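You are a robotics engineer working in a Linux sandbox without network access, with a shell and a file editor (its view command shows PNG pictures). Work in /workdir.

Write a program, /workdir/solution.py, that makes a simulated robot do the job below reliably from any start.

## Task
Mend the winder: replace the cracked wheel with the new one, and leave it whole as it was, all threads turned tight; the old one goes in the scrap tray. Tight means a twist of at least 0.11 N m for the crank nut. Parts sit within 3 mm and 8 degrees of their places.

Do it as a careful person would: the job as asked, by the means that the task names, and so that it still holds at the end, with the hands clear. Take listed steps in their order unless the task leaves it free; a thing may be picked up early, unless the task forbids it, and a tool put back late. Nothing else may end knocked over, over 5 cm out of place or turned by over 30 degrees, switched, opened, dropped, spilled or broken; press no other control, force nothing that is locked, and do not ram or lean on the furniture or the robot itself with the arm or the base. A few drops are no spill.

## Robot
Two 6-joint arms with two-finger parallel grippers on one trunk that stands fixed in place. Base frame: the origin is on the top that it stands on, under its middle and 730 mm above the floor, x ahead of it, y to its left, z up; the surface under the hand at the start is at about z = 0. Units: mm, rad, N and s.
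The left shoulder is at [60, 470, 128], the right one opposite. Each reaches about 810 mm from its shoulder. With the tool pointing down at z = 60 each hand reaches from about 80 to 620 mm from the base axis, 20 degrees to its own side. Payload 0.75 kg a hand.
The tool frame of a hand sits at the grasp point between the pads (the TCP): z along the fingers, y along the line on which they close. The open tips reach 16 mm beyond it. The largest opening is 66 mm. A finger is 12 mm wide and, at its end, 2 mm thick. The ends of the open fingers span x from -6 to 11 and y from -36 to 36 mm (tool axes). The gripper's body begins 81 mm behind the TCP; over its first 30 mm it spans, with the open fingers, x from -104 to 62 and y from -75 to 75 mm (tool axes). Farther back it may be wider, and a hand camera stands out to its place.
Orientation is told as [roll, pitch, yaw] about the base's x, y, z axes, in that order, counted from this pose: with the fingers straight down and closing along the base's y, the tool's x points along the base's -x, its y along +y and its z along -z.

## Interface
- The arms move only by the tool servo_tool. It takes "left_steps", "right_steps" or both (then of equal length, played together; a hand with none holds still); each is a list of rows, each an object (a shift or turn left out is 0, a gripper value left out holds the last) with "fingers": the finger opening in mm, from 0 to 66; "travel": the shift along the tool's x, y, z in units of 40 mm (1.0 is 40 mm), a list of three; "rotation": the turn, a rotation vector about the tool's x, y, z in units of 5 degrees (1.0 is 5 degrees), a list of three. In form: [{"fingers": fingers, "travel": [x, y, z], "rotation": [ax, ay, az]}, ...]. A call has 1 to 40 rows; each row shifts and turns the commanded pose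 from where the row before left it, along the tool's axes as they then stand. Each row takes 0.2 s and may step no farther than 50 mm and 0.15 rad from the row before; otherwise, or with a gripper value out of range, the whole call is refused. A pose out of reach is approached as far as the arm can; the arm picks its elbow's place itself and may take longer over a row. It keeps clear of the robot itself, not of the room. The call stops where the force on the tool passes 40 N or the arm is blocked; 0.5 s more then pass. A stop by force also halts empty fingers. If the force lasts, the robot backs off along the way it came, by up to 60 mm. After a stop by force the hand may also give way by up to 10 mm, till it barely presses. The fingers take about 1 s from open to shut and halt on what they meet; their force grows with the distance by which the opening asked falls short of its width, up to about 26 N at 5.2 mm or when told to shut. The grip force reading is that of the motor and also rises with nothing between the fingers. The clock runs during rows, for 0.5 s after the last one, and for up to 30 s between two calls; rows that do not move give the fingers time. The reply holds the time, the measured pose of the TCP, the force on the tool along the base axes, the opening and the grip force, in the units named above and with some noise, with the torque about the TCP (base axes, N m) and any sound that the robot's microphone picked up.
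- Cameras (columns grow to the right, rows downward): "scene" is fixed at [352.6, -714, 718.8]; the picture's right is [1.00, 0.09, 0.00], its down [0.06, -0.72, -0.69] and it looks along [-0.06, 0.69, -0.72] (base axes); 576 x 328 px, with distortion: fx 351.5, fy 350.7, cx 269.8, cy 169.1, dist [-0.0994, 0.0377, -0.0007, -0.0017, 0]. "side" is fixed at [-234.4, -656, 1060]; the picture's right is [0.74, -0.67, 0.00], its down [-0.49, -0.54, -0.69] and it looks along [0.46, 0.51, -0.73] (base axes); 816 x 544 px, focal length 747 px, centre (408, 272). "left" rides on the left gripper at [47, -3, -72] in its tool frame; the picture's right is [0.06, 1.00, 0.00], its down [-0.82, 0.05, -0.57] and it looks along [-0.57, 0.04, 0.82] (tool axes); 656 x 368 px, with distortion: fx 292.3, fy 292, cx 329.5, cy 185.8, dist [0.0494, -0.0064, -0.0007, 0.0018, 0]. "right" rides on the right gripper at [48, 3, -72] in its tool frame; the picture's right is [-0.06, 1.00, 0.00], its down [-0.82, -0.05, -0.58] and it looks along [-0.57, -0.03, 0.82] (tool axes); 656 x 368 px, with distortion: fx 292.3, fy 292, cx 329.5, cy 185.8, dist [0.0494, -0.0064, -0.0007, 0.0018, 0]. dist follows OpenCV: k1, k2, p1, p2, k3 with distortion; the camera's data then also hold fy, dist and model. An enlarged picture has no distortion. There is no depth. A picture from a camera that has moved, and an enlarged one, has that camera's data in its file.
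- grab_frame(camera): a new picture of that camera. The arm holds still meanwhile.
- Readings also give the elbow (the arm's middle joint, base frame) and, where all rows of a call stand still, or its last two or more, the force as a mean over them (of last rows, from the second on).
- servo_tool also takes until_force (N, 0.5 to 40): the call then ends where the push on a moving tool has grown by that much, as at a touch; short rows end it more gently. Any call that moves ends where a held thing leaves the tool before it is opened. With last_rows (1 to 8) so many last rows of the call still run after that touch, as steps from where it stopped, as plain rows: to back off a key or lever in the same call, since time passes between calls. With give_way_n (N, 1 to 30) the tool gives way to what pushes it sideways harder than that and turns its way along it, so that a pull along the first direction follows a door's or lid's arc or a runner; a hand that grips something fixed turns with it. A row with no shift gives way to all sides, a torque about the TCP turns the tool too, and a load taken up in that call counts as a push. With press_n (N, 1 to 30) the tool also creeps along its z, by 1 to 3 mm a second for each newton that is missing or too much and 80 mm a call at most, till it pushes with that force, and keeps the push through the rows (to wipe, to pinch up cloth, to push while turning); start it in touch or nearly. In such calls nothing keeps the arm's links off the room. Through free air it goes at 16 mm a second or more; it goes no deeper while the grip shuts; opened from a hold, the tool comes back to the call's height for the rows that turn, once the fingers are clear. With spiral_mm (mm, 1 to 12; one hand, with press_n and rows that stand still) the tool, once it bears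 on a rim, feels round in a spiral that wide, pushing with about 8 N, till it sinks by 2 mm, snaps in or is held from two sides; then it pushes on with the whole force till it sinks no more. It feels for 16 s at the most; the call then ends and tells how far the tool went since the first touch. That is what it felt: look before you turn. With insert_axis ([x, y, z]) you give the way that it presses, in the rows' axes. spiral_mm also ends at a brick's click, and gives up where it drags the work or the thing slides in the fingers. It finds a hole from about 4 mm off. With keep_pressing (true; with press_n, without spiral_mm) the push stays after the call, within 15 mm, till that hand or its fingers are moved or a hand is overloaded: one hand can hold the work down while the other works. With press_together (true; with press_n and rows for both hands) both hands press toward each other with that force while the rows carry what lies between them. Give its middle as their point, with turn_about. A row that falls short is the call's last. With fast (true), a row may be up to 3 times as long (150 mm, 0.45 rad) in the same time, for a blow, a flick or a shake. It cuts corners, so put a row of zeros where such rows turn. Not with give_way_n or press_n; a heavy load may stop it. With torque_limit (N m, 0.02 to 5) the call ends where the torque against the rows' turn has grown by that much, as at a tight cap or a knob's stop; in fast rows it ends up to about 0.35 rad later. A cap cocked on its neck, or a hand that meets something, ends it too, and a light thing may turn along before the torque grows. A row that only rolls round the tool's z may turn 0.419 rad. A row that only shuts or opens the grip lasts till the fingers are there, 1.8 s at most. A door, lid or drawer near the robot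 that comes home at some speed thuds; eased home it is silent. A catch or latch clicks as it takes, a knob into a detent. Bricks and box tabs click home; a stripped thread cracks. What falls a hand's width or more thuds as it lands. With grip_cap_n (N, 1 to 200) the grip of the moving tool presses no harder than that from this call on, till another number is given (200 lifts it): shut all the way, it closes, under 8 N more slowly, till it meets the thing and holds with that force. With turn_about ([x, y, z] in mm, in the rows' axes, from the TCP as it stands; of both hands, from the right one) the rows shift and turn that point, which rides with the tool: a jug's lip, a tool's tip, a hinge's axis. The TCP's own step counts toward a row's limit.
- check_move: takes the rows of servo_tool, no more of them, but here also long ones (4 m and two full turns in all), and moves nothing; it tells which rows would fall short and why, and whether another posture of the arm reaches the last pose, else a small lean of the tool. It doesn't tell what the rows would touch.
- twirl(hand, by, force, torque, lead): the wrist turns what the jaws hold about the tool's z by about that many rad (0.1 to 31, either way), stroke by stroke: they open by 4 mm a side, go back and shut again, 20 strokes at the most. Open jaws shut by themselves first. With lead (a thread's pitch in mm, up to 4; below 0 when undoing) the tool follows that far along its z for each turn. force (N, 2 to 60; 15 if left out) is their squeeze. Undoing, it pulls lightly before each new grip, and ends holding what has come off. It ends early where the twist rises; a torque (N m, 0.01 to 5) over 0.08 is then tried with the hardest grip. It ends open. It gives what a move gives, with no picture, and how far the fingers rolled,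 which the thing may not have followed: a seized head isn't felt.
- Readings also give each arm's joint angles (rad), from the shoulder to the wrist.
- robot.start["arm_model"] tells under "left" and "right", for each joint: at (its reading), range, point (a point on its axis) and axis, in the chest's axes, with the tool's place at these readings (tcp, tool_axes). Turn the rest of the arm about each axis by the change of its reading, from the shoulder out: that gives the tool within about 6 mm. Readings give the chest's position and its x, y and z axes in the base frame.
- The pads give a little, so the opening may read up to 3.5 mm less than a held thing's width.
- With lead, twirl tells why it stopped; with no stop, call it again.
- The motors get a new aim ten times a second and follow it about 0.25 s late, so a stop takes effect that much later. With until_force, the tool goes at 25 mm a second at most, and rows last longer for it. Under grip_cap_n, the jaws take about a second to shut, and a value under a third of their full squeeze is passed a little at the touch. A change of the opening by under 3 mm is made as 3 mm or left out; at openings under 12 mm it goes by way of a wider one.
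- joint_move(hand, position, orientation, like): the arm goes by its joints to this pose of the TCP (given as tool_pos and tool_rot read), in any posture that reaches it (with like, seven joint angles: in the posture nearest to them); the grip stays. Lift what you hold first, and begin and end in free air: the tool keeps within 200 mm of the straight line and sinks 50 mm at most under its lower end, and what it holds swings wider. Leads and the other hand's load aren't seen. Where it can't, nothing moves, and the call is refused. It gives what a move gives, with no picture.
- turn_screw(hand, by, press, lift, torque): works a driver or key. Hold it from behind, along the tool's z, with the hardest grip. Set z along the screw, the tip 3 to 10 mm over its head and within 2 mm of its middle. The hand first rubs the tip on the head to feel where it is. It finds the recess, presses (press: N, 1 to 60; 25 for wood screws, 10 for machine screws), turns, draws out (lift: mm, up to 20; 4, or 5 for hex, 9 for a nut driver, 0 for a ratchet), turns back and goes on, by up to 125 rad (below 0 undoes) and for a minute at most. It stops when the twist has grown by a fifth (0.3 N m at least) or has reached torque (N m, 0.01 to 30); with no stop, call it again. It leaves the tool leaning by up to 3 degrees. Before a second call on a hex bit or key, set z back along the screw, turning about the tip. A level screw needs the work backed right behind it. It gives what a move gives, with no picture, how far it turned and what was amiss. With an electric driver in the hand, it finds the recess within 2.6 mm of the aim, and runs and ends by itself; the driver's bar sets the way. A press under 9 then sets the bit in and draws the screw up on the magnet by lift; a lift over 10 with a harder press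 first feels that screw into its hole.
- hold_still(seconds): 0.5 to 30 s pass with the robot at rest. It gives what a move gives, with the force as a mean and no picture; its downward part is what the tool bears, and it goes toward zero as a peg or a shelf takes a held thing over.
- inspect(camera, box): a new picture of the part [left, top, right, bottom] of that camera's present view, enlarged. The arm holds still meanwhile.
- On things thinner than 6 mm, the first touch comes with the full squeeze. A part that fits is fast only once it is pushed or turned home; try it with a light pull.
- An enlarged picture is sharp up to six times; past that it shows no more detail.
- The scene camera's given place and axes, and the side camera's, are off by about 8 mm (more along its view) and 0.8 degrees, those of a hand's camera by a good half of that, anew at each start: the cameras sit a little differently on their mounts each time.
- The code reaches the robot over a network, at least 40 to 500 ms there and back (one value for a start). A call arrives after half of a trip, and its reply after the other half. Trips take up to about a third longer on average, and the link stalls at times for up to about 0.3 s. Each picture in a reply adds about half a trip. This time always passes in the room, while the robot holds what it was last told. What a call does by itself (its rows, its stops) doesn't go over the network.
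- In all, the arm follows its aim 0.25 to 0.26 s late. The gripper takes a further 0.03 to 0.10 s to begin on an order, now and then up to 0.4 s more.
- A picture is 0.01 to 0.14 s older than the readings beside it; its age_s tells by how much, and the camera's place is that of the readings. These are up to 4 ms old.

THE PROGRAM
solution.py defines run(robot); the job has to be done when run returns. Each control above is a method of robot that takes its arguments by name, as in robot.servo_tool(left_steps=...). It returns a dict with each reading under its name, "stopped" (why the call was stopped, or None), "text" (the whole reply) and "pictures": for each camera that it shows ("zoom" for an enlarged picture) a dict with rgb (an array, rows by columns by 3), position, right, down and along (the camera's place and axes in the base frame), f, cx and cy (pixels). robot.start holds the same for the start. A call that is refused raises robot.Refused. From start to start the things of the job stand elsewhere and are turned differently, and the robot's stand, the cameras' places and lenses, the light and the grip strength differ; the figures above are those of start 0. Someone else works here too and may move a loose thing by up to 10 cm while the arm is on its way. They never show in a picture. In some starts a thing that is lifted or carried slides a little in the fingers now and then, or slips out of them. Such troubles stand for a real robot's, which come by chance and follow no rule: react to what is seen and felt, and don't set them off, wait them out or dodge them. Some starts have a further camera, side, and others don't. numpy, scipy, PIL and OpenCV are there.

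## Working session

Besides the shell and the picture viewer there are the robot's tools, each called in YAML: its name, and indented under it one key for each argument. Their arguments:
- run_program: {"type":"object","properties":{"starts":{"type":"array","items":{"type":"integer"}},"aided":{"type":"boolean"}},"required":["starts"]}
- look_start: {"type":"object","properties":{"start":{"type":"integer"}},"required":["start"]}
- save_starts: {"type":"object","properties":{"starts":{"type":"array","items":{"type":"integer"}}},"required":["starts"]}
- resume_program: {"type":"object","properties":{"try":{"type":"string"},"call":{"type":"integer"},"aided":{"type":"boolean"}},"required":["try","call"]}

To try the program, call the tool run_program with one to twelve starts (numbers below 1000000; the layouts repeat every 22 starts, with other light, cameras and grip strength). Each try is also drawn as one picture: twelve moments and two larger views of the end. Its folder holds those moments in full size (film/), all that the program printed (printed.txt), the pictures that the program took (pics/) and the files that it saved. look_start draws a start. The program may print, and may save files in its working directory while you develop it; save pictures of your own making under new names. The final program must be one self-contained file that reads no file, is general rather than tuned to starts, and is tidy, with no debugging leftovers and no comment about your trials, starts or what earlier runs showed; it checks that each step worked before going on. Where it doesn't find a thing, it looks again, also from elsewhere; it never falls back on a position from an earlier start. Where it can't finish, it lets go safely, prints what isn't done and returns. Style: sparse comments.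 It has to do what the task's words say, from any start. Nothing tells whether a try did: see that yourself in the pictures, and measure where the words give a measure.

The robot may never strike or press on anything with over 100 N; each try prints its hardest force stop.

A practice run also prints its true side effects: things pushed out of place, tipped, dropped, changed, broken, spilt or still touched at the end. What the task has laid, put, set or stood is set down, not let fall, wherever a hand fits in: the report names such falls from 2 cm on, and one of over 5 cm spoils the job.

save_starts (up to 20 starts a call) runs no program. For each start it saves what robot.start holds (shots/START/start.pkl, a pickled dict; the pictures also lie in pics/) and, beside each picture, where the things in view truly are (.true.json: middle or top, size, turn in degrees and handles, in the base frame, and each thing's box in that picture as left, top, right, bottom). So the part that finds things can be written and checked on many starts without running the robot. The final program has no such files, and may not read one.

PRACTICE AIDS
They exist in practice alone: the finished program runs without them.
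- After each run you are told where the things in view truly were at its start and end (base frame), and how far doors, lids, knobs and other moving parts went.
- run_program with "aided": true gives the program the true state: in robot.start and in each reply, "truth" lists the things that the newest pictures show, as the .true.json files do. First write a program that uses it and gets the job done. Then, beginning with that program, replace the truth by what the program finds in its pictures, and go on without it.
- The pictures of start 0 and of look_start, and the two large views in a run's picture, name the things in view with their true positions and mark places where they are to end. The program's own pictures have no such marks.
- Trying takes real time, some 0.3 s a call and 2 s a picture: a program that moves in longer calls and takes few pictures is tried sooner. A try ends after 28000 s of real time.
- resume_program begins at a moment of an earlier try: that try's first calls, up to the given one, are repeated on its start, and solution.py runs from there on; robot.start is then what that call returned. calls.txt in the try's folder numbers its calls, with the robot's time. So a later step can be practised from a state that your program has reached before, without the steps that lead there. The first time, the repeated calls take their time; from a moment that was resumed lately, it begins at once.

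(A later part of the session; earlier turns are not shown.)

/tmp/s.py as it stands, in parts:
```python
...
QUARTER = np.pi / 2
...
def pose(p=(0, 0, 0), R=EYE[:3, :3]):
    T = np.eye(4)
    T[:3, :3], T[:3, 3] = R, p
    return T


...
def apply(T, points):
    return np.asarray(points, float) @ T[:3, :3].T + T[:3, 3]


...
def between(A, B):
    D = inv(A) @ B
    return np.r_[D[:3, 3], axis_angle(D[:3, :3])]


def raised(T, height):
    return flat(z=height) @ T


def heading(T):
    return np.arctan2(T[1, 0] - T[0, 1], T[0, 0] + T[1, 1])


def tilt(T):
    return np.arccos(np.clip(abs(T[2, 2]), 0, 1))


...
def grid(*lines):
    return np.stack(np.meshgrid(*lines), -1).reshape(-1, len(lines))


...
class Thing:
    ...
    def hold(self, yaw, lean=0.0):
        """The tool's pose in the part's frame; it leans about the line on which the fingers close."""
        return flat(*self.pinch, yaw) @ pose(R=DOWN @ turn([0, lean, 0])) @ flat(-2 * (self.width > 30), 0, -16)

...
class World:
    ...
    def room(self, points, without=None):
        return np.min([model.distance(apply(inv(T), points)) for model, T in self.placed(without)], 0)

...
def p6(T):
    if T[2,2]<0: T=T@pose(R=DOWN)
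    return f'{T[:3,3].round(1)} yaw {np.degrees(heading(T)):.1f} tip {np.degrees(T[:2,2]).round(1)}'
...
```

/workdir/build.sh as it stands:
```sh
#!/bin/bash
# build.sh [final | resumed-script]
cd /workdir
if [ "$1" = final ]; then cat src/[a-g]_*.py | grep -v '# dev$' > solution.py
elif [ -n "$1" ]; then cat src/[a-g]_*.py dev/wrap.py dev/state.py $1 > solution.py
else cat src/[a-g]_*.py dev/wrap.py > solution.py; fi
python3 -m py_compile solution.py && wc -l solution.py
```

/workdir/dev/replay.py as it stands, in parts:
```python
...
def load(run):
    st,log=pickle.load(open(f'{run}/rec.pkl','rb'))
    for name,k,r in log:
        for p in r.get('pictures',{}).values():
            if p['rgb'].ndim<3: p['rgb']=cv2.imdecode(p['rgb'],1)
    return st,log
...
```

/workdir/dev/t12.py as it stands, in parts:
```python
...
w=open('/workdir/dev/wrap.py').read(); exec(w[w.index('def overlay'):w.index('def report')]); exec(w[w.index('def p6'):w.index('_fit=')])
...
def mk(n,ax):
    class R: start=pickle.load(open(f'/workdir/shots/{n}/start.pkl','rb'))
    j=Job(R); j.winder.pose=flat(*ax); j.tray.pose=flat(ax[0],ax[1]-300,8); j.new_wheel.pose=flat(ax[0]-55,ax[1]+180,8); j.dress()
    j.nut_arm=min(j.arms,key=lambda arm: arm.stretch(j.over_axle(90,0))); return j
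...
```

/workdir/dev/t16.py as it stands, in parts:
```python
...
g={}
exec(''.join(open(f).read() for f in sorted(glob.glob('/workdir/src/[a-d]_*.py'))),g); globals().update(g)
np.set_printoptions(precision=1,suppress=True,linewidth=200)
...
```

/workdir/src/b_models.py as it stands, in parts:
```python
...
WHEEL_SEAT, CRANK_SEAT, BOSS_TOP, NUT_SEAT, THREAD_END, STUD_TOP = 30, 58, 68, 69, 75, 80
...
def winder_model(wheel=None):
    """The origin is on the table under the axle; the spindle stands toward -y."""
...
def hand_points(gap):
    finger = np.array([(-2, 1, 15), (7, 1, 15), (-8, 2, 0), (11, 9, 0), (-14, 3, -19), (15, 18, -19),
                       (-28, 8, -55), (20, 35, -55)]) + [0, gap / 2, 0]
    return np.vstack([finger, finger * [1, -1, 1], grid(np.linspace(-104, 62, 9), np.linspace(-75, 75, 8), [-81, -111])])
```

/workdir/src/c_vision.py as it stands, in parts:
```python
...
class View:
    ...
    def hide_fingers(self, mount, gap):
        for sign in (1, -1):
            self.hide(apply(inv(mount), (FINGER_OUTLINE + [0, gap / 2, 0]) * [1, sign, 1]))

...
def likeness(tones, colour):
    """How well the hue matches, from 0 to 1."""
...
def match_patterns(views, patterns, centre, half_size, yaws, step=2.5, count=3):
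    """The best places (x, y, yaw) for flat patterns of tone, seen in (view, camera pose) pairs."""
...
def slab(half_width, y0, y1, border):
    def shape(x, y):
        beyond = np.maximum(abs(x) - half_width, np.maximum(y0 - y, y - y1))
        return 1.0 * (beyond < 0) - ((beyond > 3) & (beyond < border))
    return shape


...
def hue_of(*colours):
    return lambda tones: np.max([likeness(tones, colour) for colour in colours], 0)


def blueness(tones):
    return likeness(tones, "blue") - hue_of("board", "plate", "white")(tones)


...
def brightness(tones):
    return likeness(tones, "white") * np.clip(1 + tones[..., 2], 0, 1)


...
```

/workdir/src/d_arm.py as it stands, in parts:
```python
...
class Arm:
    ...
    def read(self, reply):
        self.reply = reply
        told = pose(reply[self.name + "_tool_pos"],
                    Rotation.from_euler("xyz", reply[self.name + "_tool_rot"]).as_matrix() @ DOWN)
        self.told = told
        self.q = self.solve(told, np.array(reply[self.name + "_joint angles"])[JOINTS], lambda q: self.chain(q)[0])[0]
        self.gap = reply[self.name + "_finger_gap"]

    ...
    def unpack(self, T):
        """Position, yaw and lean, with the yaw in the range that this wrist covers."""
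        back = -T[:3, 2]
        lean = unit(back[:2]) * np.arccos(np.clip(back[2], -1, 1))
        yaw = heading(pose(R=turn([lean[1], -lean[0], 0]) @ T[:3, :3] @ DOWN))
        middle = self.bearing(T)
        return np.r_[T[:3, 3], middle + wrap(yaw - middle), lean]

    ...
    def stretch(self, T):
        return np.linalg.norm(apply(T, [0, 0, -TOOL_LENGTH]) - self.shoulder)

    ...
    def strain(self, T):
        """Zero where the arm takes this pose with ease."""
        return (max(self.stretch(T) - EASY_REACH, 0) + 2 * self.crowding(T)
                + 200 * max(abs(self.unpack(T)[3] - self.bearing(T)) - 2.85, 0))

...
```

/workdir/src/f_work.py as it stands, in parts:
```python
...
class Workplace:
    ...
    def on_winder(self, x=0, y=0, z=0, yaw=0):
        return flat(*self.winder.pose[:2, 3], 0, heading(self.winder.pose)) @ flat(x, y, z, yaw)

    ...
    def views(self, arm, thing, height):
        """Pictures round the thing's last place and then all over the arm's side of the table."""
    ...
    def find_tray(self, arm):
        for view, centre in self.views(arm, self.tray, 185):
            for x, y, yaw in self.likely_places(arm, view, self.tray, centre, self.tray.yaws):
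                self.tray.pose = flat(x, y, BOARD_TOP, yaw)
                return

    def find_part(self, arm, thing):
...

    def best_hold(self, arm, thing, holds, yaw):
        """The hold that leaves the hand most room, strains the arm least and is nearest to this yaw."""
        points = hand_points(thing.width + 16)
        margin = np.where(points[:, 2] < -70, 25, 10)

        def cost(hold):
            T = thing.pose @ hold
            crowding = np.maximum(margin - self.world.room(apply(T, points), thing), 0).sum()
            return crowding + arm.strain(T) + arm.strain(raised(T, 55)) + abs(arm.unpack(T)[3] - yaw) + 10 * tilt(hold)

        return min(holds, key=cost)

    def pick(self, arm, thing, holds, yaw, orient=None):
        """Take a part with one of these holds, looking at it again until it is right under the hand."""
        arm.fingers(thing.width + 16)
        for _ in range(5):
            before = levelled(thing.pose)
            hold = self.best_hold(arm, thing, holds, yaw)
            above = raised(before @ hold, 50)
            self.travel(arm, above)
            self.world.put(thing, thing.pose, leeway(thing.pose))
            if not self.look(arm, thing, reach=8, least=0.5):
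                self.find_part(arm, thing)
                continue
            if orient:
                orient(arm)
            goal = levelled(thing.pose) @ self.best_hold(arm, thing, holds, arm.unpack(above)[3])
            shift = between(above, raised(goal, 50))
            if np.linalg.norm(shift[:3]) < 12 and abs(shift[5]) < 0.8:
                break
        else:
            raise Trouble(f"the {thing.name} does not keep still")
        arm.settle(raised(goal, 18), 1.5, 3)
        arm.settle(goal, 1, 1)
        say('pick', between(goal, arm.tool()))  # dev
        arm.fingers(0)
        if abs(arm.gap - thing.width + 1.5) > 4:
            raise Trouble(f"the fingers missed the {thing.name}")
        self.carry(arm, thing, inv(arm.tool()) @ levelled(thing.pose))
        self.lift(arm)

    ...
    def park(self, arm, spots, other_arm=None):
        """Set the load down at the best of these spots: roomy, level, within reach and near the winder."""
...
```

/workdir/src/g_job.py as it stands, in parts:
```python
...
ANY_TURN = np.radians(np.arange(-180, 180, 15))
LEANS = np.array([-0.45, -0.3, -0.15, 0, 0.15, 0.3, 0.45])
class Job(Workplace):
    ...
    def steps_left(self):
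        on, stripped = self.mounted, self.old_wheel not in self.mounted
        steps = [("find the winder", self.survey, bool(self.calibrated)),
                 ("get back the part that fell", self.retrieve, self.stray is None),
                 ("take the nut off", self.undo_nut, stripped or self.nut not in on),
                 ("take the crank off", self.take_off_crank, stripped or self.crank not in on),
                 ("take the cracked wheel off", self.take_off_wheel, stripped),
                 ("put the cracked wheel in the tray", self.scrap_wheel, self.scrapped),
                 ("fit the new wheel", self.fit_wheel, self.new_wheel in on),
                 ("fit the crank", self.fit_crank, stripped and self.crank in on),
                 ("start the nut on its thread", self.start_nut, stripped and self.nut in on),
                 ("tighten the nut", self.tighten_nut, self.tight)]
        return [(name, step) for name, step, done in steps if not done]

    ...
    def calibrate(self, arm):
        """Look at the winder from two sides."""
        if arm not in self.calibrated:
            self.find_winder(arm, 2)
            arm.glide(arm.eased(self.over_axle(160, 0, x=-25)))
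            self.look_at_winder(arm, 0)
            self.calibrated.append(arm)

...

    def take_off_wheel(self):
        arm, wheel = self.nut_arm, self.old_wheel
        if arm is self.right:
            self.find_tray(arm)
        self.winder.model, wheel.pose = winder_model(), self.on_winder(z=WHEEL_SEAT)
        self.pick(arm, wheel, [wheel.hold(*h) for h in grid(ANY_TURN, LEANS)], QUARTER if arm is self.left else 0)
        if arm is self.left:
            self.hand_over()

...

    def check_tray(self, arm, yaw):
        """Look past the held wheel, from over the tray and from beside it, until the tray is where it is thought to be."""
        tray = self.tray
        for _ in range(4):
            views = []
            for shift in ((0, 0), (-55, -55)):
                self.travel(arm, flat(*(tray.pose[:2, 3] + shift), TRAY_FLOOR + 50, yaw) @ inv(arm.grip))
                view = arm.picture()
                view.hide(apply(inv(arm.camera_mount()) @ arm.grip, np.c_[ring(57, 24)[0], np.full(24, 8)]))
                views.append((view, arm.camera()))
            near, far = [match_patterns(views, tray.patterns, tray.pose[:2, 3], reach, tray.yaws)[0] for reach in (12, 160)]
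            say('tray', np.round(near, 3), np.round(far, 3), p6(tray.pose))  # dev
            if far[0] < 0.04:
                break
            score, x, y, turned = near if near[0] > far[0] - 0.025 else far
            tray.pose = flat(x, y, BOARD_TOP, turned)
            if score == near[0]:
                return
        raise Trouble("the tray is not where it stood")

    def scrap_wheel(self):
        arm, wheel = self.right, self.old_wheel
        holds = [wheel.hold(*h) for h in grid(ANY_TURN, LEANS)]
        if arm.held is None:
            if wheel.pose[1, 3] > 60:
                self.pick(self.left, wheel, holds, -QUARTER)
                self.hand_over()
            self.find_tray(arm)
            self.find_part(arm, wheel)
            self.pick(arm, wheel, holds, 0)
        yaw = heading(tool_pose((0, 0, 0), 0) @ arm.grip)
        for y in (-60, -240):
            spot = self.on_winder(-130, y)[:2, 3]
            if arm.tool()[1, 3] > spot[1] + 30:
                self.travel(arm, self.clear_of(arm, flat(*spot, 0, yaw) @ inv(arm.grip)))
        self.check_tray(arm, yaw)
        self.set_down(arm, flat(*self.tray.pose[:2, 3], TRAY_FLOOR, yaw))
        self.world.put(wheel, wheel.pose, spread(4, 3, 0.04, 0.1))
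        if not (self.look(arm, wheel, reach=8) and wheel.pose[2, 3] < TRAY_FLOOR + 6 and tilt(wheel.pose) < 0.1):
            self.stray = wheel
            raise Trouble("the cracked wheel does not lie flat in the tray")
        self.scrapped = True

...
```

```bash
cd /workdir && cat > dev/t22.py <<'EOF'
exec(open('/workdir/dev/t12.py').read().split("if __name__")[0])
for ax in ((372,-10),(272,-10),(322,-10),(322,40),(332,50),(322,90),(372,90)):
    j=mk(0,ax); j.crank.pose=j.nut.pose=None
    a=j.right; w=j.old_wheel; j.winder.model,w.pose=winder_model(),j.on_winder(z=30)
    for L in (LEANS,np.arange(-0.6,0.61,0.1)):
        h=j.best_hold(a,w,[w.hold(*h) for h in grid(ANY_TURN,L)],0)
        P=hand_points(56)
        print(ax,p6(h),f'strain {a.strain(w.pose@h):.0f} {a.strain(j.on_winder(z=92)@h):.0f} stretch {a.stretch(j.on_winder(z=92)@h):.0f} room body {j.world.room(apply(w.pose@h,P[16:]),w).min():.0f} lifted {min(j.world.room(apply(raised(w.pose,z)@h,P[16:]),w).min() for z in (20,40,62)):.0f} fingers {j.world.room(apply(w.pose@h,P[:16]),w).min():.0f}')
EOF
python3 dev/t22.py; python3 dev/t12.py
```

```text
(372, -10) [-0.1 -0.4 31.6] yaw 75.0 tip [-2.2 -8.3] strain 0 2 stretch 562 room body 27 lifted 37 fingers 21
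(372, -10) [-1.2 -0.3 31.6] yaw 15.0 tip [-11.   -2.9] strain 0 0 stretch 560 room body 29 lifted 38 fingers 10
(272, -10) [ 2.   0.  31.5] yaw 0.0 tip [0. 0.] strain 0 0 stretch 544 room body 35 lifted 45 fingers 16
(272, -10) [ 2.   0.  31.5] yaw 0.0 tip [0. 0.] strain 0 0 stretch 544 room body 35 lifted 45 fingers 16
(322, -10) [-0.4  0.  31.6] yaw 0.0 tip [-8.6  0. ] strain 0 0 stretch 550 room body 36 lifted 46 fingers 17
(322, -10) [ 0.4  0.  31.6] yaw 0.0 tip [-5.7  0. ] strain 0 0 stretch 555 room body 35 lifted 45 fingers 17
(322, 40) [-6.4 -1.7 30.2] yaw -165.0 tip [-16.4  -4.4] strain 0 3 stretch 563 room body 29 lifted 38 fingers 17
(322, 40) [-5.9  0.  30.5] yaw 0.0 tip [-27.5   0. ] strain 0 1 stretch 561 room body 38 lifted 50 fingers 19
(332, 50) [-8.5 -2.3 29. ] yaw -165.0 tip [-24.1  -6.5] strain 0 0 stretch 555 room body 28 lifted 37 fingers 15
(332, 50) [-7.8 -2.1 29.5] yaw -165.0 tip [-21.6  -5.8] strain 0 1 stretch 561 room body 28 lifted 37 fingers 15
(322, 90) [-8.5 -2.3 29. ] yaw -165.0 tip [-24.1  -6.5] strain 12 28 stretch 588 room body 28 lifted 37 fingers 15
(322, 90) [-10.3  -2.8  27.6] yaw -165.0 tip [-31.2  -8.4] strain 0 9 stretch 569 room body 26 lifted 38 fingers 12
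(372, 90) [-7.6 -4.4 29. ] yaw -150.0 tip [-21.6 -12.5] strain 12 27 stretch 587 room body 12 lifted 20 fingers 13
(372, 90) [-10.3  -2.8  27.6] yaw -165.0 tip [-31.2  -8.4] strain 10 24 stretch 584 room body 26 lifted 38 fingers 12
(372, -10) right lean 0.18 0.24 0.8
   nut: [ 230. -150.    0.] yaw -166.2 tip [0. 0.] -> z 0.0 tilt 0.0
   crank: [185. 150.   0.] yaw -26.9 tip [0. 0.] -> z 0.0 tilt 0.0
   wheel hold [-0.1 -0.4 31.6] yaw 75.0 tip [-2.2 -8.3] strain 2 room 27
(272, -10) right lean 0.0 0.0 0.8
   nut: [ 125. -230.    0.] yaw -153.4 tip [0. 0.] -> z 0.0 tilt 0.0
   crank: [110. 310.   0.] yaw -30.9 tip [0. 0.] -> z 0.0 tilt 0.0
   wheel hold [ 2.   0.  31.5] yaw 0.0 tip [0. 0.] strain 0 room 35
(322, -10) right lean 0.06 0.12 0.8
   nut: [ 185. -150.    0.] yaw -159.6 tip [0. 0.] -> z 0.0 tilt 0.0
   crank: [140. 170.   0.] yaw -33.3 tip [0. 0.] -> z 0.0 tilt 0.0
   wheel hold [-0.4  0.  31.6] yaw 0.0 tip [-8.6  0. ] strain 0 room 36
(322, 40) left lean 0.0 0.0 1.3
   nut: [185. 150.   0.] yaw 63.1 tip [0. 0.] -> z 0.0 tilt 0.0
   crank: [140. 210.   0.] yaw -31.1 tip [0. 0.] -> z 0.0 tilt 0.0
   wheel hold [ 0.   2.  31.5] yaw 90.0 tip [0. 0.] strain 0 room 41
   cracked wheel: [188.   0.   8.] yaw -33.0 tip [0. 0.] -> z 5.5 tilt 5.8
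   right hold [185.1  -0.3  37. ] yaw 132.3 tip [-0.  -6.3]
(310, 40) left lean 0.0 0.0 1.2
   nut: [170. 150.   0.] yaw 60.8 tip [0. 0.] -> z 0.0 tilt 0.0
   crank: [140. 230.   0.] yaw -29.8 tip [0. 0.] -> z 0.0 tilt 0.0
   wheel hold [ 0.   2.  31.5] yaw 90.0 tip [0. 0.] strain 0 room 41
   cracked wheel: [180.  20.   8.] yaw -33.3 tip [0. 0.] -> z 5.8 tilt 6.1
   right hold [178.5  17.9  37.2] yaw 132.4 tip [  5.4 -12.7]
(322, 90) left lean 0.0 0.0 1.2
   nut: [185. 150.   0.] yaw 63.1 tip [0. 0.] -> z 0.0 tilt 0.0
   crank: [125. 210.   0.] yaw -34.2 tip [0. 0.] -> z 0.0 tilt 0.0
   wheel hold [ 0.   2.  31.5] yaw 90.0 tip [0. 0.] strain 0 room 41
   cracked wheel: [188.   0.   8.] yaw -33.0 tip [0. 0.] -> z 5.5 tilt 5.8
   right hold [185.1  -0.3  37. ] yaw 132.3 tip [-0.  -6.3]
(372, 90) left lean 0.0 0.0 1.0
   nut: [230. 150.   0.] yaw 69.8 tip [0. 0.] -> z 0.0 tilt 0.0
   crank: [170. 170.   0.] yaw -28.1 tip [0. 0.] -> z 0.0 tilt 0.0
   wheel hold [ 0.   2.  31.5] yaw 90.0 tip [0. 0.] strain 0 room 41
   cracked wheel: [192.  20.   0.] yaw -31.9 tip [0. 0.] -> z 0.0 tilt 0.0
   right hold [194.   19.9  31.5] yaw -1.9 tip [0. 0.]
(372, 140) left lean 0.0 0.0 1.0
   nut: [230. 150.   0.] yaw 69.8 tip [0. 0.] -> z 0.0 tilt 0.0
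   crank: [200. 230.   0.] yaw -18.0 tip [0. 0.] -> z 0.0 tilt 0.0
   wheel hold [ 0.   2.  31.5] yaw 90.0 tip [0. 0.] strain 0 room 41
   cracked wheel: [192.  20.   0.] yaw -31.9 tip [0. 0.] -> z 0.0 tilt 0.0
   right hold [194.   19.9  31.5] yaw -1.9 tip [0. 0.]
```

```bash
cd /workdir && cat > dev/t19.py <<'EOF'
exec(open('/workdir/dev/t12.py').read().split("if __name__")[0])
import json
def blue2(t): return likeness(t,'blue')-np.maximum(hue_of('board','plate')(t),brightness(t))
def blue3(t): return likeness(t,'blue')-0.5*np.maximum(hue_of('board','plate')(t),brightness(t))
P=[[(34,150,blue2,slab(81,-81,81,0))],[(34,150,blue3,slab(81,-81,81,0))],[(34,150,blue2,slab(81,-81,81,20))]]
for n in range(0,40):
    class R: start=pickle.load(open(f'/workdir/shots/{n}/start.pkl','rb'))
    j=Job(R)
    tr=json.load(open(glob.glob(f'/workdir/shots/{n}/pics/*scene*.true.json')[0]))
    T={t['name']:t for t in tr['things']}
    scene=View(R.start['pictures']['scene']); views=[(scene,scene.told)]
    for arm in j.arms: arm.lens.hide_fingers(arm.mount,arm.gap); views.append((arm.lens,arm.lens.told))
    p=np.array(T['scrap tray']['centre'])[:2]; o=[]
    for pat in P:
        s,x,y,yaw=match_patterns(views,pat,(340,50),450,j.tray.yaws,5,1)[0]
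        o.append(f'{x-p[0]:5.0f} {y-p[1]:5.0f} {np.degrees(yaw):4.0f} {s:.2f}')
    print(n,' | '.join(o))
EOF
python3 dev/t19.py
```

```text
0    -7     5    5 1.42 |    -7     5    5 1.49 |    -7     5   -5 2.39
1    -7     5   -5 1.17 |    -7     5   -5 1.23 |    -7   -20    5 1.58
2     8     0    5 1.28 |     8     0    5 1.34 |     8     0    0 2.32
3     3     0    5 1.57 |     3     0    5 1.65 |     3     0    0 2.70
4    -2   -10    5 0.32 |    -2   -15    5 0.42 |    -7   -15    5 1.00
5    -2    15   -5 1.19 |    -2    15   -5 1.32 |     3   -10    5 1.59
6     3   -10   -5 1.40 |     3   -10   -5 1.45 |     8   -15   -5 1.82
7   -27    20   -5 1.30 |   -22    20   -5 1.33 |   -22    20   -5 1.70
8   -17   -10   -5 0.26 |   -17   -10   -5 0.36 |   -17   -20    5 0.86
9     8   -25   -5 0.81 |     8   -25   -5 1.00 |     8   -25   -5 1.84
10     3   -30   10 0.48 |    13   -25   20 0.65 |   -12   -30    0 1.03
11    -7    10   -5 0.51 |    -2    10   -5 0.58 |    13    10  -10 1.24
12   -12   -10    5 0.84 |    -7   -10    5 0.94 |     3     0    5 1.26
13   -12    15    5 0.45 |   -12    15    5 0.51 |   -12    15    5 1.50
14     3    -5   -5 1.27 |     3    -5   -5 1.34 |     3    -5   -5 2.27
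15     8     5   -5 1.13 |     3     5   -5 1.25 |     8     5    0 2.16
16     8     5    5 0.94 |     8     0   -5 1.11 |     3     5   -5 1.61
17     3    -5    5 0.69 |     3    -5    5 0.78 |    13     0  -10 1.48
18    -7     5    5 1.42 |    -7     5    5 1.48 |    -7     5    5 2.35
19     8    -5    5 0.92 |     8    -5    5 1.06 |   -12    15   -5 1.76
20    -2    -5    5 0.56 |    -2   -10    5 0.67 |     3   -15   10 1.18
21    -7   -15    5 0.58 |    -7   -15    5 0.69 |    -7   -15    5 1.26
22    -2    -5    5 1.42 |    -2     0    5 1.52 |    -2     0    5 2.66
23    18     0   -5 0.91 |    18    -5    5 1.01 |    18     0   -5 1.70
24    13     0   -5 1.41 |    13     0   -5 1.48 |    13     0    0 2.21
25     3     0   -5 1.18 |    -2     0   -5 1.23 |     3     0   -5 2.49
26    -2   -15    0 1.32 |    -2   -15    0 1.37 |    -2   -15    0 1.94
27     8    -5   -5 0.58 |    13   -10   -5 0.67 |     8   -15    5 1.33
28    13     0    5 1.26 |    13     0    5 1.39 |     8    10    0 2.29
29   -17    15    5 0.68 |   -12    10   -5 0.80 |   -12    15    0 1.52
30   -12   -15   -5 0.70 |    -7   -15   -5 0.79 |   -12   -15   -5 1.32
31    18    15   -5 1.03 |    -2    15   -5 1.20 |   -37    20   -5 2.03
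32     3   -10   -5 1.12 |     3   -10   -5 1.18 |     3   -15   -5 1.84
33    33     5    5 1.26 |    38     5    5 1.34 |    38    10    5 1.62
34    13     0    5 1.11 |    13     0    5 1.24 |     8     5    5 2.05
35    18    10    5 0.58 |    18    10    5 0.68 |    13    10    5 1.39
36    18     0   -5 0.80 |    18     0   -5 0.83 |    18     0   -5 1.44
37     8    -5   -5 0.45 |     8     0   -5 0.62 |    13     0   -5 1.45
38    -7     0    5 0.71 |    -7     0    5 0.80 |    -2     0   10 1.42
39     3     0    5 0.98 |     3     0    5 1.12 |     8    -5    5 1.69
```

```bash
cd /workdir && cat > dev/ed.py <<'EOF'
def sub(f,a,b,n=1):
    s=open(f).read(); assert s.count(a)>=1,(f,a); open(f,'w').write(s.replace(a,b) if n==0 else s.replace(a,b,n))
def cut(f,a,b,new):
    s=open(f).read(); i=s.index(a); j=s.index(b,i+1); open(f,'w').write(s[:i]+new+s[j:])
A,B,C,D,E,F,G=['/workdir/src/'+x+'.py' for x in 'a_geo b_models c_vision d_arm e_world f_work g_job'.split()]
EOF
python3 - <<'EOF'
exec(open('/workdir/dev/ed.py').read())
sub(C,'''hue_of("board", "plate", "white")(tones)''','''np.maximum(hue_of("board", "plate")(tones), brightness(tones)) / 2''')
cut(F,'    def best_hold','    def pick','''    def awkwardness(self, arm, thing, hold):
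        """Near zero for a hold that leaves the hand room and does not strain the arm."""
        T, points = thing.pose @ hold, hand_points(thing.width + 16)
        margin = np.where(points[:, 2] < -70, 25, 10)
        crowding = np.maximum(margin - self.world.room(apply(T, points), thing), 0).sum()
        return crowding + arm.strain(T) + arm.strain(raised(T, 55)) + 10 * tilt(hold)

    def best_hold(self, arm, thing, holds, yaw):
        return min(holds, key=lambda hold: self.awkwardness(arm, thing, hold) + abs(arm.unpack(thing.pose @ hold)[3] - yaw))

''')
cut(G,'    def take_off_wheel','    def check_tray','''    def take_old_wheel(self):
        """Get it into the right hand, which alone reaches the tray; if need be, the left one sets it down in between."""
        wheel = self.old_wheel
        holds = [wheel.hold(*h) for h in grid(ANY_TURN, LEANS)]
        if wheel in self.mounted:
            self.winder.model, wheel.pose = winder_model(), self.on_winder(z=WHEEL_SEAT)
        if wheel.pose[1, 3] > 20 and min(self.awkwardness(self.right, wheel, hold) for hold in holds) > 20:
            self.pick(self.left, wheel, holds, QUARTER if wheel in self.mounted else -QUARTER)
            self.park(self.left, grid(np.arange(180, 230, 4), [-20, 0, 20]), self.right)
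        if wheel in self.mounted:
            self.calibrate(self.right)
        self.find_tray(self.right)
        if wheel not in self.mounted:
            self.find_part(self.right, wheel)
        self.pick(self.right, wheel, holds, 0)

''')
cut(G,'''        holds = [wheel.hold(*h) for h in grid(ANY_TURN, LEANS)]
        if arm.held is None:''','        yaw = heading(tool_pose','''        if arm.held is None:
            self.take_old_wheel()
''')
sub(G,'self.take_off_wheel','self.take_old_wheel')
EOF
sed -n 220,275p src/g_job.py; ./build.sh
```

```text
        self.pick(arm, crank, [hold], QUARTER)
        self.put_aside(arm)

    def take_old_wheel(self):
        """Get it into the right hand, which alone reaches the tray; if need be, the left one sets it down in between."""
        wheel = self.old_wheel
        holds = [wheel.hold(*h) for h in grid(ANY_TURN, LEANS)]
        if wheel in self.mounted:
            self.winder.model, wheel.pose = winder_model(), self.on_winder(z=WHEEL_SEAT)
        if wheel.pose[1, 3] > 20 and min(self.awkwardness(self.right, wheel, hold) for hold in holds) > 20:
            self.pick(self.left, wheel, holds, QUARTER if wheel in self.mounted else -QUARTER)
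            self.park(self.left, grid(np.arange(180, 230, 4), [-20, 0, 20]), self.right)
        if wheel in self.mounted:
            self.calibrate(self.right)
        self.find_tray(self.right)
        if wheel not in self.mounted:
            self.find_part(self.right, wheel)
        self.pick(self.right, wheel, holds, 0)

    def check_tray(self, arm, yaw):
        """Look past the held wheel, from over the tray and from beside it, until the tray is where it is thought to be."""
        tray = self.tray
        for _ in range(4):
            views = []
            for shift in ((0, 0), (-55, -55)):
                self.travel(arm, flat(*(tray.pose[:2, 3] + shift), TRAY_FLOOR + 50, yaw) @ inv(arm.grip))
                view = arm.picture()
                view.hide(apply(inv(arm.camera_mount()) @ arm.grip, np.c_[ring(57, 24)[0], np.full(24, 8)]))
                views.append((view, arm.camera()))
            near, far = [match_patterns(views, tray.patterns, tray.pose[:2, 3], reach, tray.yaws)[0] for reach in (12, 160)]
            say('tray', np.round(near, 3), np.round(far, 3), p6(tray.pose))  # dev
            if far[0] < 0.04:
                break
            score, x, y, turned = near if near[0] > far[0] - 0.025 else far
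            tray.pose = flat(x, y, BOARD_TOP, turned)
            if score == near[0]:
                return
        raise Trouble("the tray is not where it stood")

    def scrap_wheel(self):
        arm, wheel = self.right, self.old_wheel
        if arm.held is None:
            self.take_old_wheel()
        yaw = heading(tool_pose((0, 0, 0), 0) @ arm.grip)
        for y in (-60, -240):
            spot = self.on_winder(-130, y)[:2, 3]
            if arm.tool()[1, 3] > spot[1] + 30:
                self.travel(arm, self.clear_of(arm, flat(*spot, 0, yaw) @ inv(arm.grip)))
        self.check_tray(arm, yaw)
        self.set_down(arm, flat(*self.tray.pose[:2, 3], TRAY_FLOOR, yaw))
        self.world.put(wheel, wheel.pose, spread(4, 3, 0.04, 0.1))
        if not (self.look(arm, wheel, reach=8) and wheel.pose[2, 3] < TRAY_FLOOR + 6 and tilt(wheel.pose) < 0.1):
            self.stray = wheel
            raise Trouble("the cracked wheel does not lie flat in the tray")
        self.scrapped = True

1709 solution.py
```

run_program:
  starts: [44]

```text
start 44: the program ran to its end; ended at 540 s after 337 calls; force stops 0; side effects: none; picture: runs/025_start44/film.png
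truly, at the start (base frame, mm): new wheel middle [375.0, 227.0, 27.0], turned 173.0 degrees; crank middle [372.0, 12.0, 84.0], turned 90.0 degrees; crank nut middle [372.0, -10.0, 76.0], turned -90.0 degrees; cracked wheel middle [372.0, -10.0, 49.0], turned -90.0 degrees; scrap tray top [372.0, -310.0, 12.0], turned -90.0 degrees; winder base middle [372.0, -60.0, 87.0], turned -90.0 degrees; parts board middle [372.0, -60.0, 4.0], turned -90.0 degrees; scrap tray middle [372.0, -310.0, 23.0], turned -90.0 degrees; winder leaflet middle [632.0, -41.0, 133.0], turned -89.0 degrees
truly, at the end (base frame, mm): new wheel middle [368.0, -12.0, 49.0], turned -89.0 degrees; crank middle [368.0, 11.0, 84.0], turned 91.0 degrees; crank nut middle [368.0, -12.0, 76.0], turned -97.0 degrees; cracked wheel middle [374.0, -308.0, 31.0], turned -165.0 degrees; scrap tray top [372.0, -310.0, 12.0], turned -90.0 degrees; scrap tray middle [372.0, -310.0, 23.0], turned -90.0 degrees; winder base middle [369.0, -62.0, 87.0], turned -89.0 degrees; parts board middle [372.0, -60.0, 4.0], turned -90.0 degrees; thread reel middle [277.0, -640.0, 21.0], turned -90.0 degrees
0.8]
[281 461s]     nut [376.8 -11.4  72.5] yaw 0.3 tip [-0.  0.] | tool [376.7 -11.8  91.6] yaw -165.0 tip [0.2 0.1]
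[282 462s] settled in 1 [-0.8 -0.2  0.7] [-2.  3.  4.]
[282 462s] grip [ 0.8  0.2 19.3] yaw -161.9 tip [-0.2 -0.1]
[286 471s] see nut: n 82 share 0.85 d [ 0.1  0.1 -0.1] [-0.  -0.1 -0. ] sd [0.1 0.1 0.2] [0.2 0.2 0.8]
[286 471s]     nut [376.8 -11.4  71.6] yaw 0.3 tip [-0.1  0. ] | tool [377.8 -11.   91. ] yaw -165.0 tip [-0.2 -0.1]
[287 472s] settled in 1 [0.6 0.8 1.4] [ 1. -3.  1.]
[287 472s] grip [-0.6 -0.8 18.6] yaw -161.8 tip [0.3 0.1]
[291 481s] see nut: n 81 share 0.84 d [-2.3 -1.1 -0.1] [-0. -0. -0.] sd [0.1 0.1 0.2] [0.2 0.2 0.8]
[291 481s]     nut [374.5 -12.5  70.7] yaw 0.3 tip [-0.1  0. ] | tool [375.8 -12.5  91.6] yaw -164.8 tip [ 0.3 -0. ]
[292 483s] settled in 1 [-0.9 -0.4  1.3] [-2. -1.  3.]
[292 483s] grip [ 0.9  0.3 18.7] yaw -161.7 tip [ 0.1 -0.1]
[296 492s] see nut: n 79 share 0.82 d [-0.3  0.   0.1] [ 0. -0. -0.] sd [0.1 0.  0.1] [0.1 0.1 0.8]
[296 492s]     nut [374.2 -12.5  70. ] yaw 0.3 tip [-0.1  0. ] | tool [373.2 -11.8  88.9] yaw -164.6 tip [-0.2  0.1]
[299 495s] settled in 3 [ 0.5 -0.5  1. ] [-2.  1. -2.]
[299 495s] grip [-0.5  0.4 19. ] yaw -161.4 tip [-0.  -0.1]
[302 500s] twist -1.01 -0.001 23.2
[303 501s] twist -1.32 0.007 23.2
[304 502s] twist -1.62 -0.019 23.2
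[305 503s] twist -1.91 -0.012 23.2
[306 504s] twist -2.22 -0.007 23.2
[307 505s] twist -2.52 0.01 23.2
[309 509s] see nut: n 85 share 0.89 d [-0.8 -0.5 -0.1] [ 0. -0. -0.] sd [0.1 0.  0.1] [0.1 0.1 0.8]
[309 509s]     nut [373.4 -13.   69. ] yaw 0.3 tip [-0.1  0. ] | tool [373.6 -13.6  88.8] yaw -164.6 tip [0.2 0. ]
[310 510s] settled in 1 [ 0.4 -0.8  0.5] [0. 4. 4.]
[310 510s] grip [-0.4  0.8 19.5] yaw -161.7 tip [-0.2 -0. ]
[312 513s] twist 2.25 -0.055 24.8
[313 514s] twist 1.95 0.016 24.8
[314 515s] twist 1.66 -0.016 24.8
[315 516s] twist 1.36 -0.012 24.8
[316 517s] twist 1.06 -0.024 24.8
[317 518s] twist 0.76 -0.01 24.8
[318 519s] twist 0.46 0.033 24.8
[319 520s] twist 0.16 0.01 24.8
[320 521s] twist -0.14 0.072 24.7
[321 522s] twist -0.22 -0.029 24.2
[324 524s] twist -0.52 0.123 23.2
[327 527s] twist -0.6 0.176 23.2
[330 529s] twist -0.68 0.206 23.2
[330 529s] friction [0.06 0.07 0.12 0.13 0.07 0.  ]
[332 531s] see nut: n 84 share 0.88 d [0.6 0.7 0.5] [-0. -0. -0.] sd [0.1 0.1 0.2] [0.2 0.2 0.8]
[332 531s]     nut [373.9 -12.4  68.6] yaw 0.3 tip [-0.1  0. ] | tool [371.8 -12.6  89.6] yaw 52.3 tip [0.1 0.3]
The winder is mended.
[337 540s] cpu 16
```

run_program:
  starts: [49]

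```text
start 49: the program ran to its end; ended at 568 s after 308 calls; force stops 0; side effects: none; picture: runs/026_start49/film.png
truly, at the start (base frame, mm): new wheel middle [301.0, 231.0, 27.0], turned -156.0 degrees; crank middle [322.0, 62.0, 84.0], turned 90.0 degrees; crank nut middle [322.0, 40.0, 76.0], turned -90.0 degrees; cracked wheel middle [322.0, 40.0, 49.0], turned -90.0 degrees; scrap tray top [322.0, -260.0, 12.0], turned -90.0 degrees; winder base middle [322.0, -10.0, 87.0], turned -90.0 degrees; parts board middle [322.0, -10.0, 4.0], turned -90.0 degrees; scrap tray middle [322.0, -260.0, 23.0], turned -90.0 degrees; winder leaflet middle [555.0, 5.0, 133.0], turned -90.0 degrees
truly, at the end (base frame, mm): new wheel middle [318.0, 23.0, 49.0], turned -93.0 degrees; crank middle [319.0, 46.0, 84.0], turned 87.0 degrees; crank nut middle [318.0, 23.0, 76.0], turned -177.0 degrees; cracked wheel middle [323.0, -261.0, 31.0], turned 75.0 degrees; scrap tray top [322.0, -260.0, 12.0], turned -90.0 degrees; scrap tray middle [322.0, -260.0, 23.0], turned -90.0 degrees; winder base middle [316.0, -26.0, 87.0], turned -92.0 degrees; thread reel middle [227.0, -590.0, 21.0], turned -90.0 degrees; parts board middle [322.0, -10.0, 4.0], turned -90.0 degrees
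 tip [-0.  0.] | tool [327.3  21.6  90.9] yaw 83.2 tip [ 0.1 -0.1]
[243 466s] settled in 0 [ 0.4 -0.6  1.8] [-3. -1. 14.]
[243 466s] grip [-0.4  0.6 18.2] yaw 86.1 tip [ 0.1 -0.1]
[247 476s] see nut: n 95 share 0.99 d [-1.2  0.9 -0.1] [-0. -0.  0.] sd [0.  0.1 0.1] [0.2 0.2 0.9]
[247 476s]     nut [326.5  21.9  71.8] yaw -2.8 tip [-0.  0.] | tool [325.3  22.   89.7] yaw 82.9 tip [ 0.2 -0.4]
[250 481s] settled in 3 [-0.2  0.1  0.6] [-2. -4. -3.]
[250 481s] grip [ 0.3 -0.1 19.4] yaw 87.0 tip [ 0.2 -0.1]
[254 490s] see nut: n 92 share 0.96 d [0.2 0.  0.1] [-0. -0. -0.] sd [0.  0.1 0.1] [0.1 0.1 0.9]
[254 490s]     nut [326.6  22.   71.1] yaw -2.8 tip [-0.  0.] | tool [325.6  21.   90.6] yaw 83.1 tip [ 0.2 -0.3]
[255 491s] settled in 1 [ 0.7  0.8 -0.1] [-3. -5.  5.]
[255 491s] grip [-0.6 -0.9 20.1] yaw 86.5 tip [ 0.3 -0.2]
[259 501s] see nut: n 95 share 0.99 d [-0.2  0.  -0.3] [0. 0. 0.] sd [0.  0.1 0.1] [0.1 0.1 0.9]
[259 501s]     nut [326.5  22.   70. ] yaw -2.8 tip [-0.  0.] | tool [328.1  20.3  91.5] yaw 83.3 tip [0.1 0.1]
[261 504s] settled in 2 [ 0.3 -0.1  0.6] [-8. -4.  1.]
[261 504s] grip [-0.2  0.  19.4] yaw 86.8 tip [ 0.3 -0.4]
[264 510s] twist -1.46 -0.005 23.0
[265 511s] twist -1.76 0.003 23.0
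[266 512s] twist -2.06 -0.008 23.0
[267 514s] twist -2.36 -0.003 23.0
[268 515s] twist -2.66 -0.001 23.0
[270 519s] see nut: n 94 share 0.99 d [-0.3  0.6 -0.1] [-0.  0.  0.] sd [0.  0.1 0.1] [0.1 0.1 0.9]
[270 519s]     nut [326.2  22.6  69.2] yaw -2.8 tip [-0.  0.] | tool [324.3  23.8  89.1] yaw 83.0 tip [ 0.6 -1. ]
[272 522s] settled in 2 [-0.7 -0.4 -0.7] [-9. -4.  1.]
[272 522s] grip [ 0.7  0.3 20.7] yaw 86.8 tip [ 0.3 -0.5]
[274 525s] twist 2.21 0.019 24.8
[275 526s] twist 1.91 0.008 24.8
[276 528s] twist 1.6 0.007 24.8
[277 529s] twist 1.31 0.036 24.8
[278 530s] twist 1.01 -0.023 24.8
[279 531s] twist 0.71 0.031 24.8
[280 533s] twist 0.41 0.033 24.8
[281 534s] twist 0.11 0.032 24.8
[284 537s] twist -0.19 0.106 24.8
[287 540s] twist -0.27 0.122 24.8
[290 544s] twist -0.35 0.138 24.8
[293 547s] twist -0.42 0.187 24.8
[296 550s] twist -0.51 0.145 24.8
[297 552s] twist -0.59 0.103 24.8
[298 553s] twist -0.68 -0.095 24.2
[301 556s] twist -0.97 0.24 23.2
[301 556s] friction [0.07 0.08 0.04 0.05 0.04 0.02]
[303 558s] see nut: n 82 share 0.85 d [-0.3  0.1  0. ] [ 0.1  0.  -0. ] sd [0.1 0.1 0.2] [0.2 0.2 0.9]
[303 558s]     nut [326.   22.6  68.7] yaw -2.8 tip [-0. -0.] | tool [327.1  24.1  88.8] yaw -59.9 tip [ 0.3 -0.3]
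The winder is mended.
[308 568s] cpu 20
```

```bash
cd /workdir; ls -la --time-style=full-iso runs | tail -4
```

```text
drwxr-xr-x  4 agent agent 4096 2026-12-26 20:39:32.070870872 +0000 023_start0
drwxr-xr-x  4 agent agent 4096 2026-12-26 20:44:24.154884835 +0000 024_start0
drwxr-xr-x  5 agent agent 4096 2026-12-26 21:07:07.514950012 +0000 025_start44
drwxr-xr-x  5 agent agent 4096 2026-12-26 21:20:16.870987748 +0000 026_start49
```

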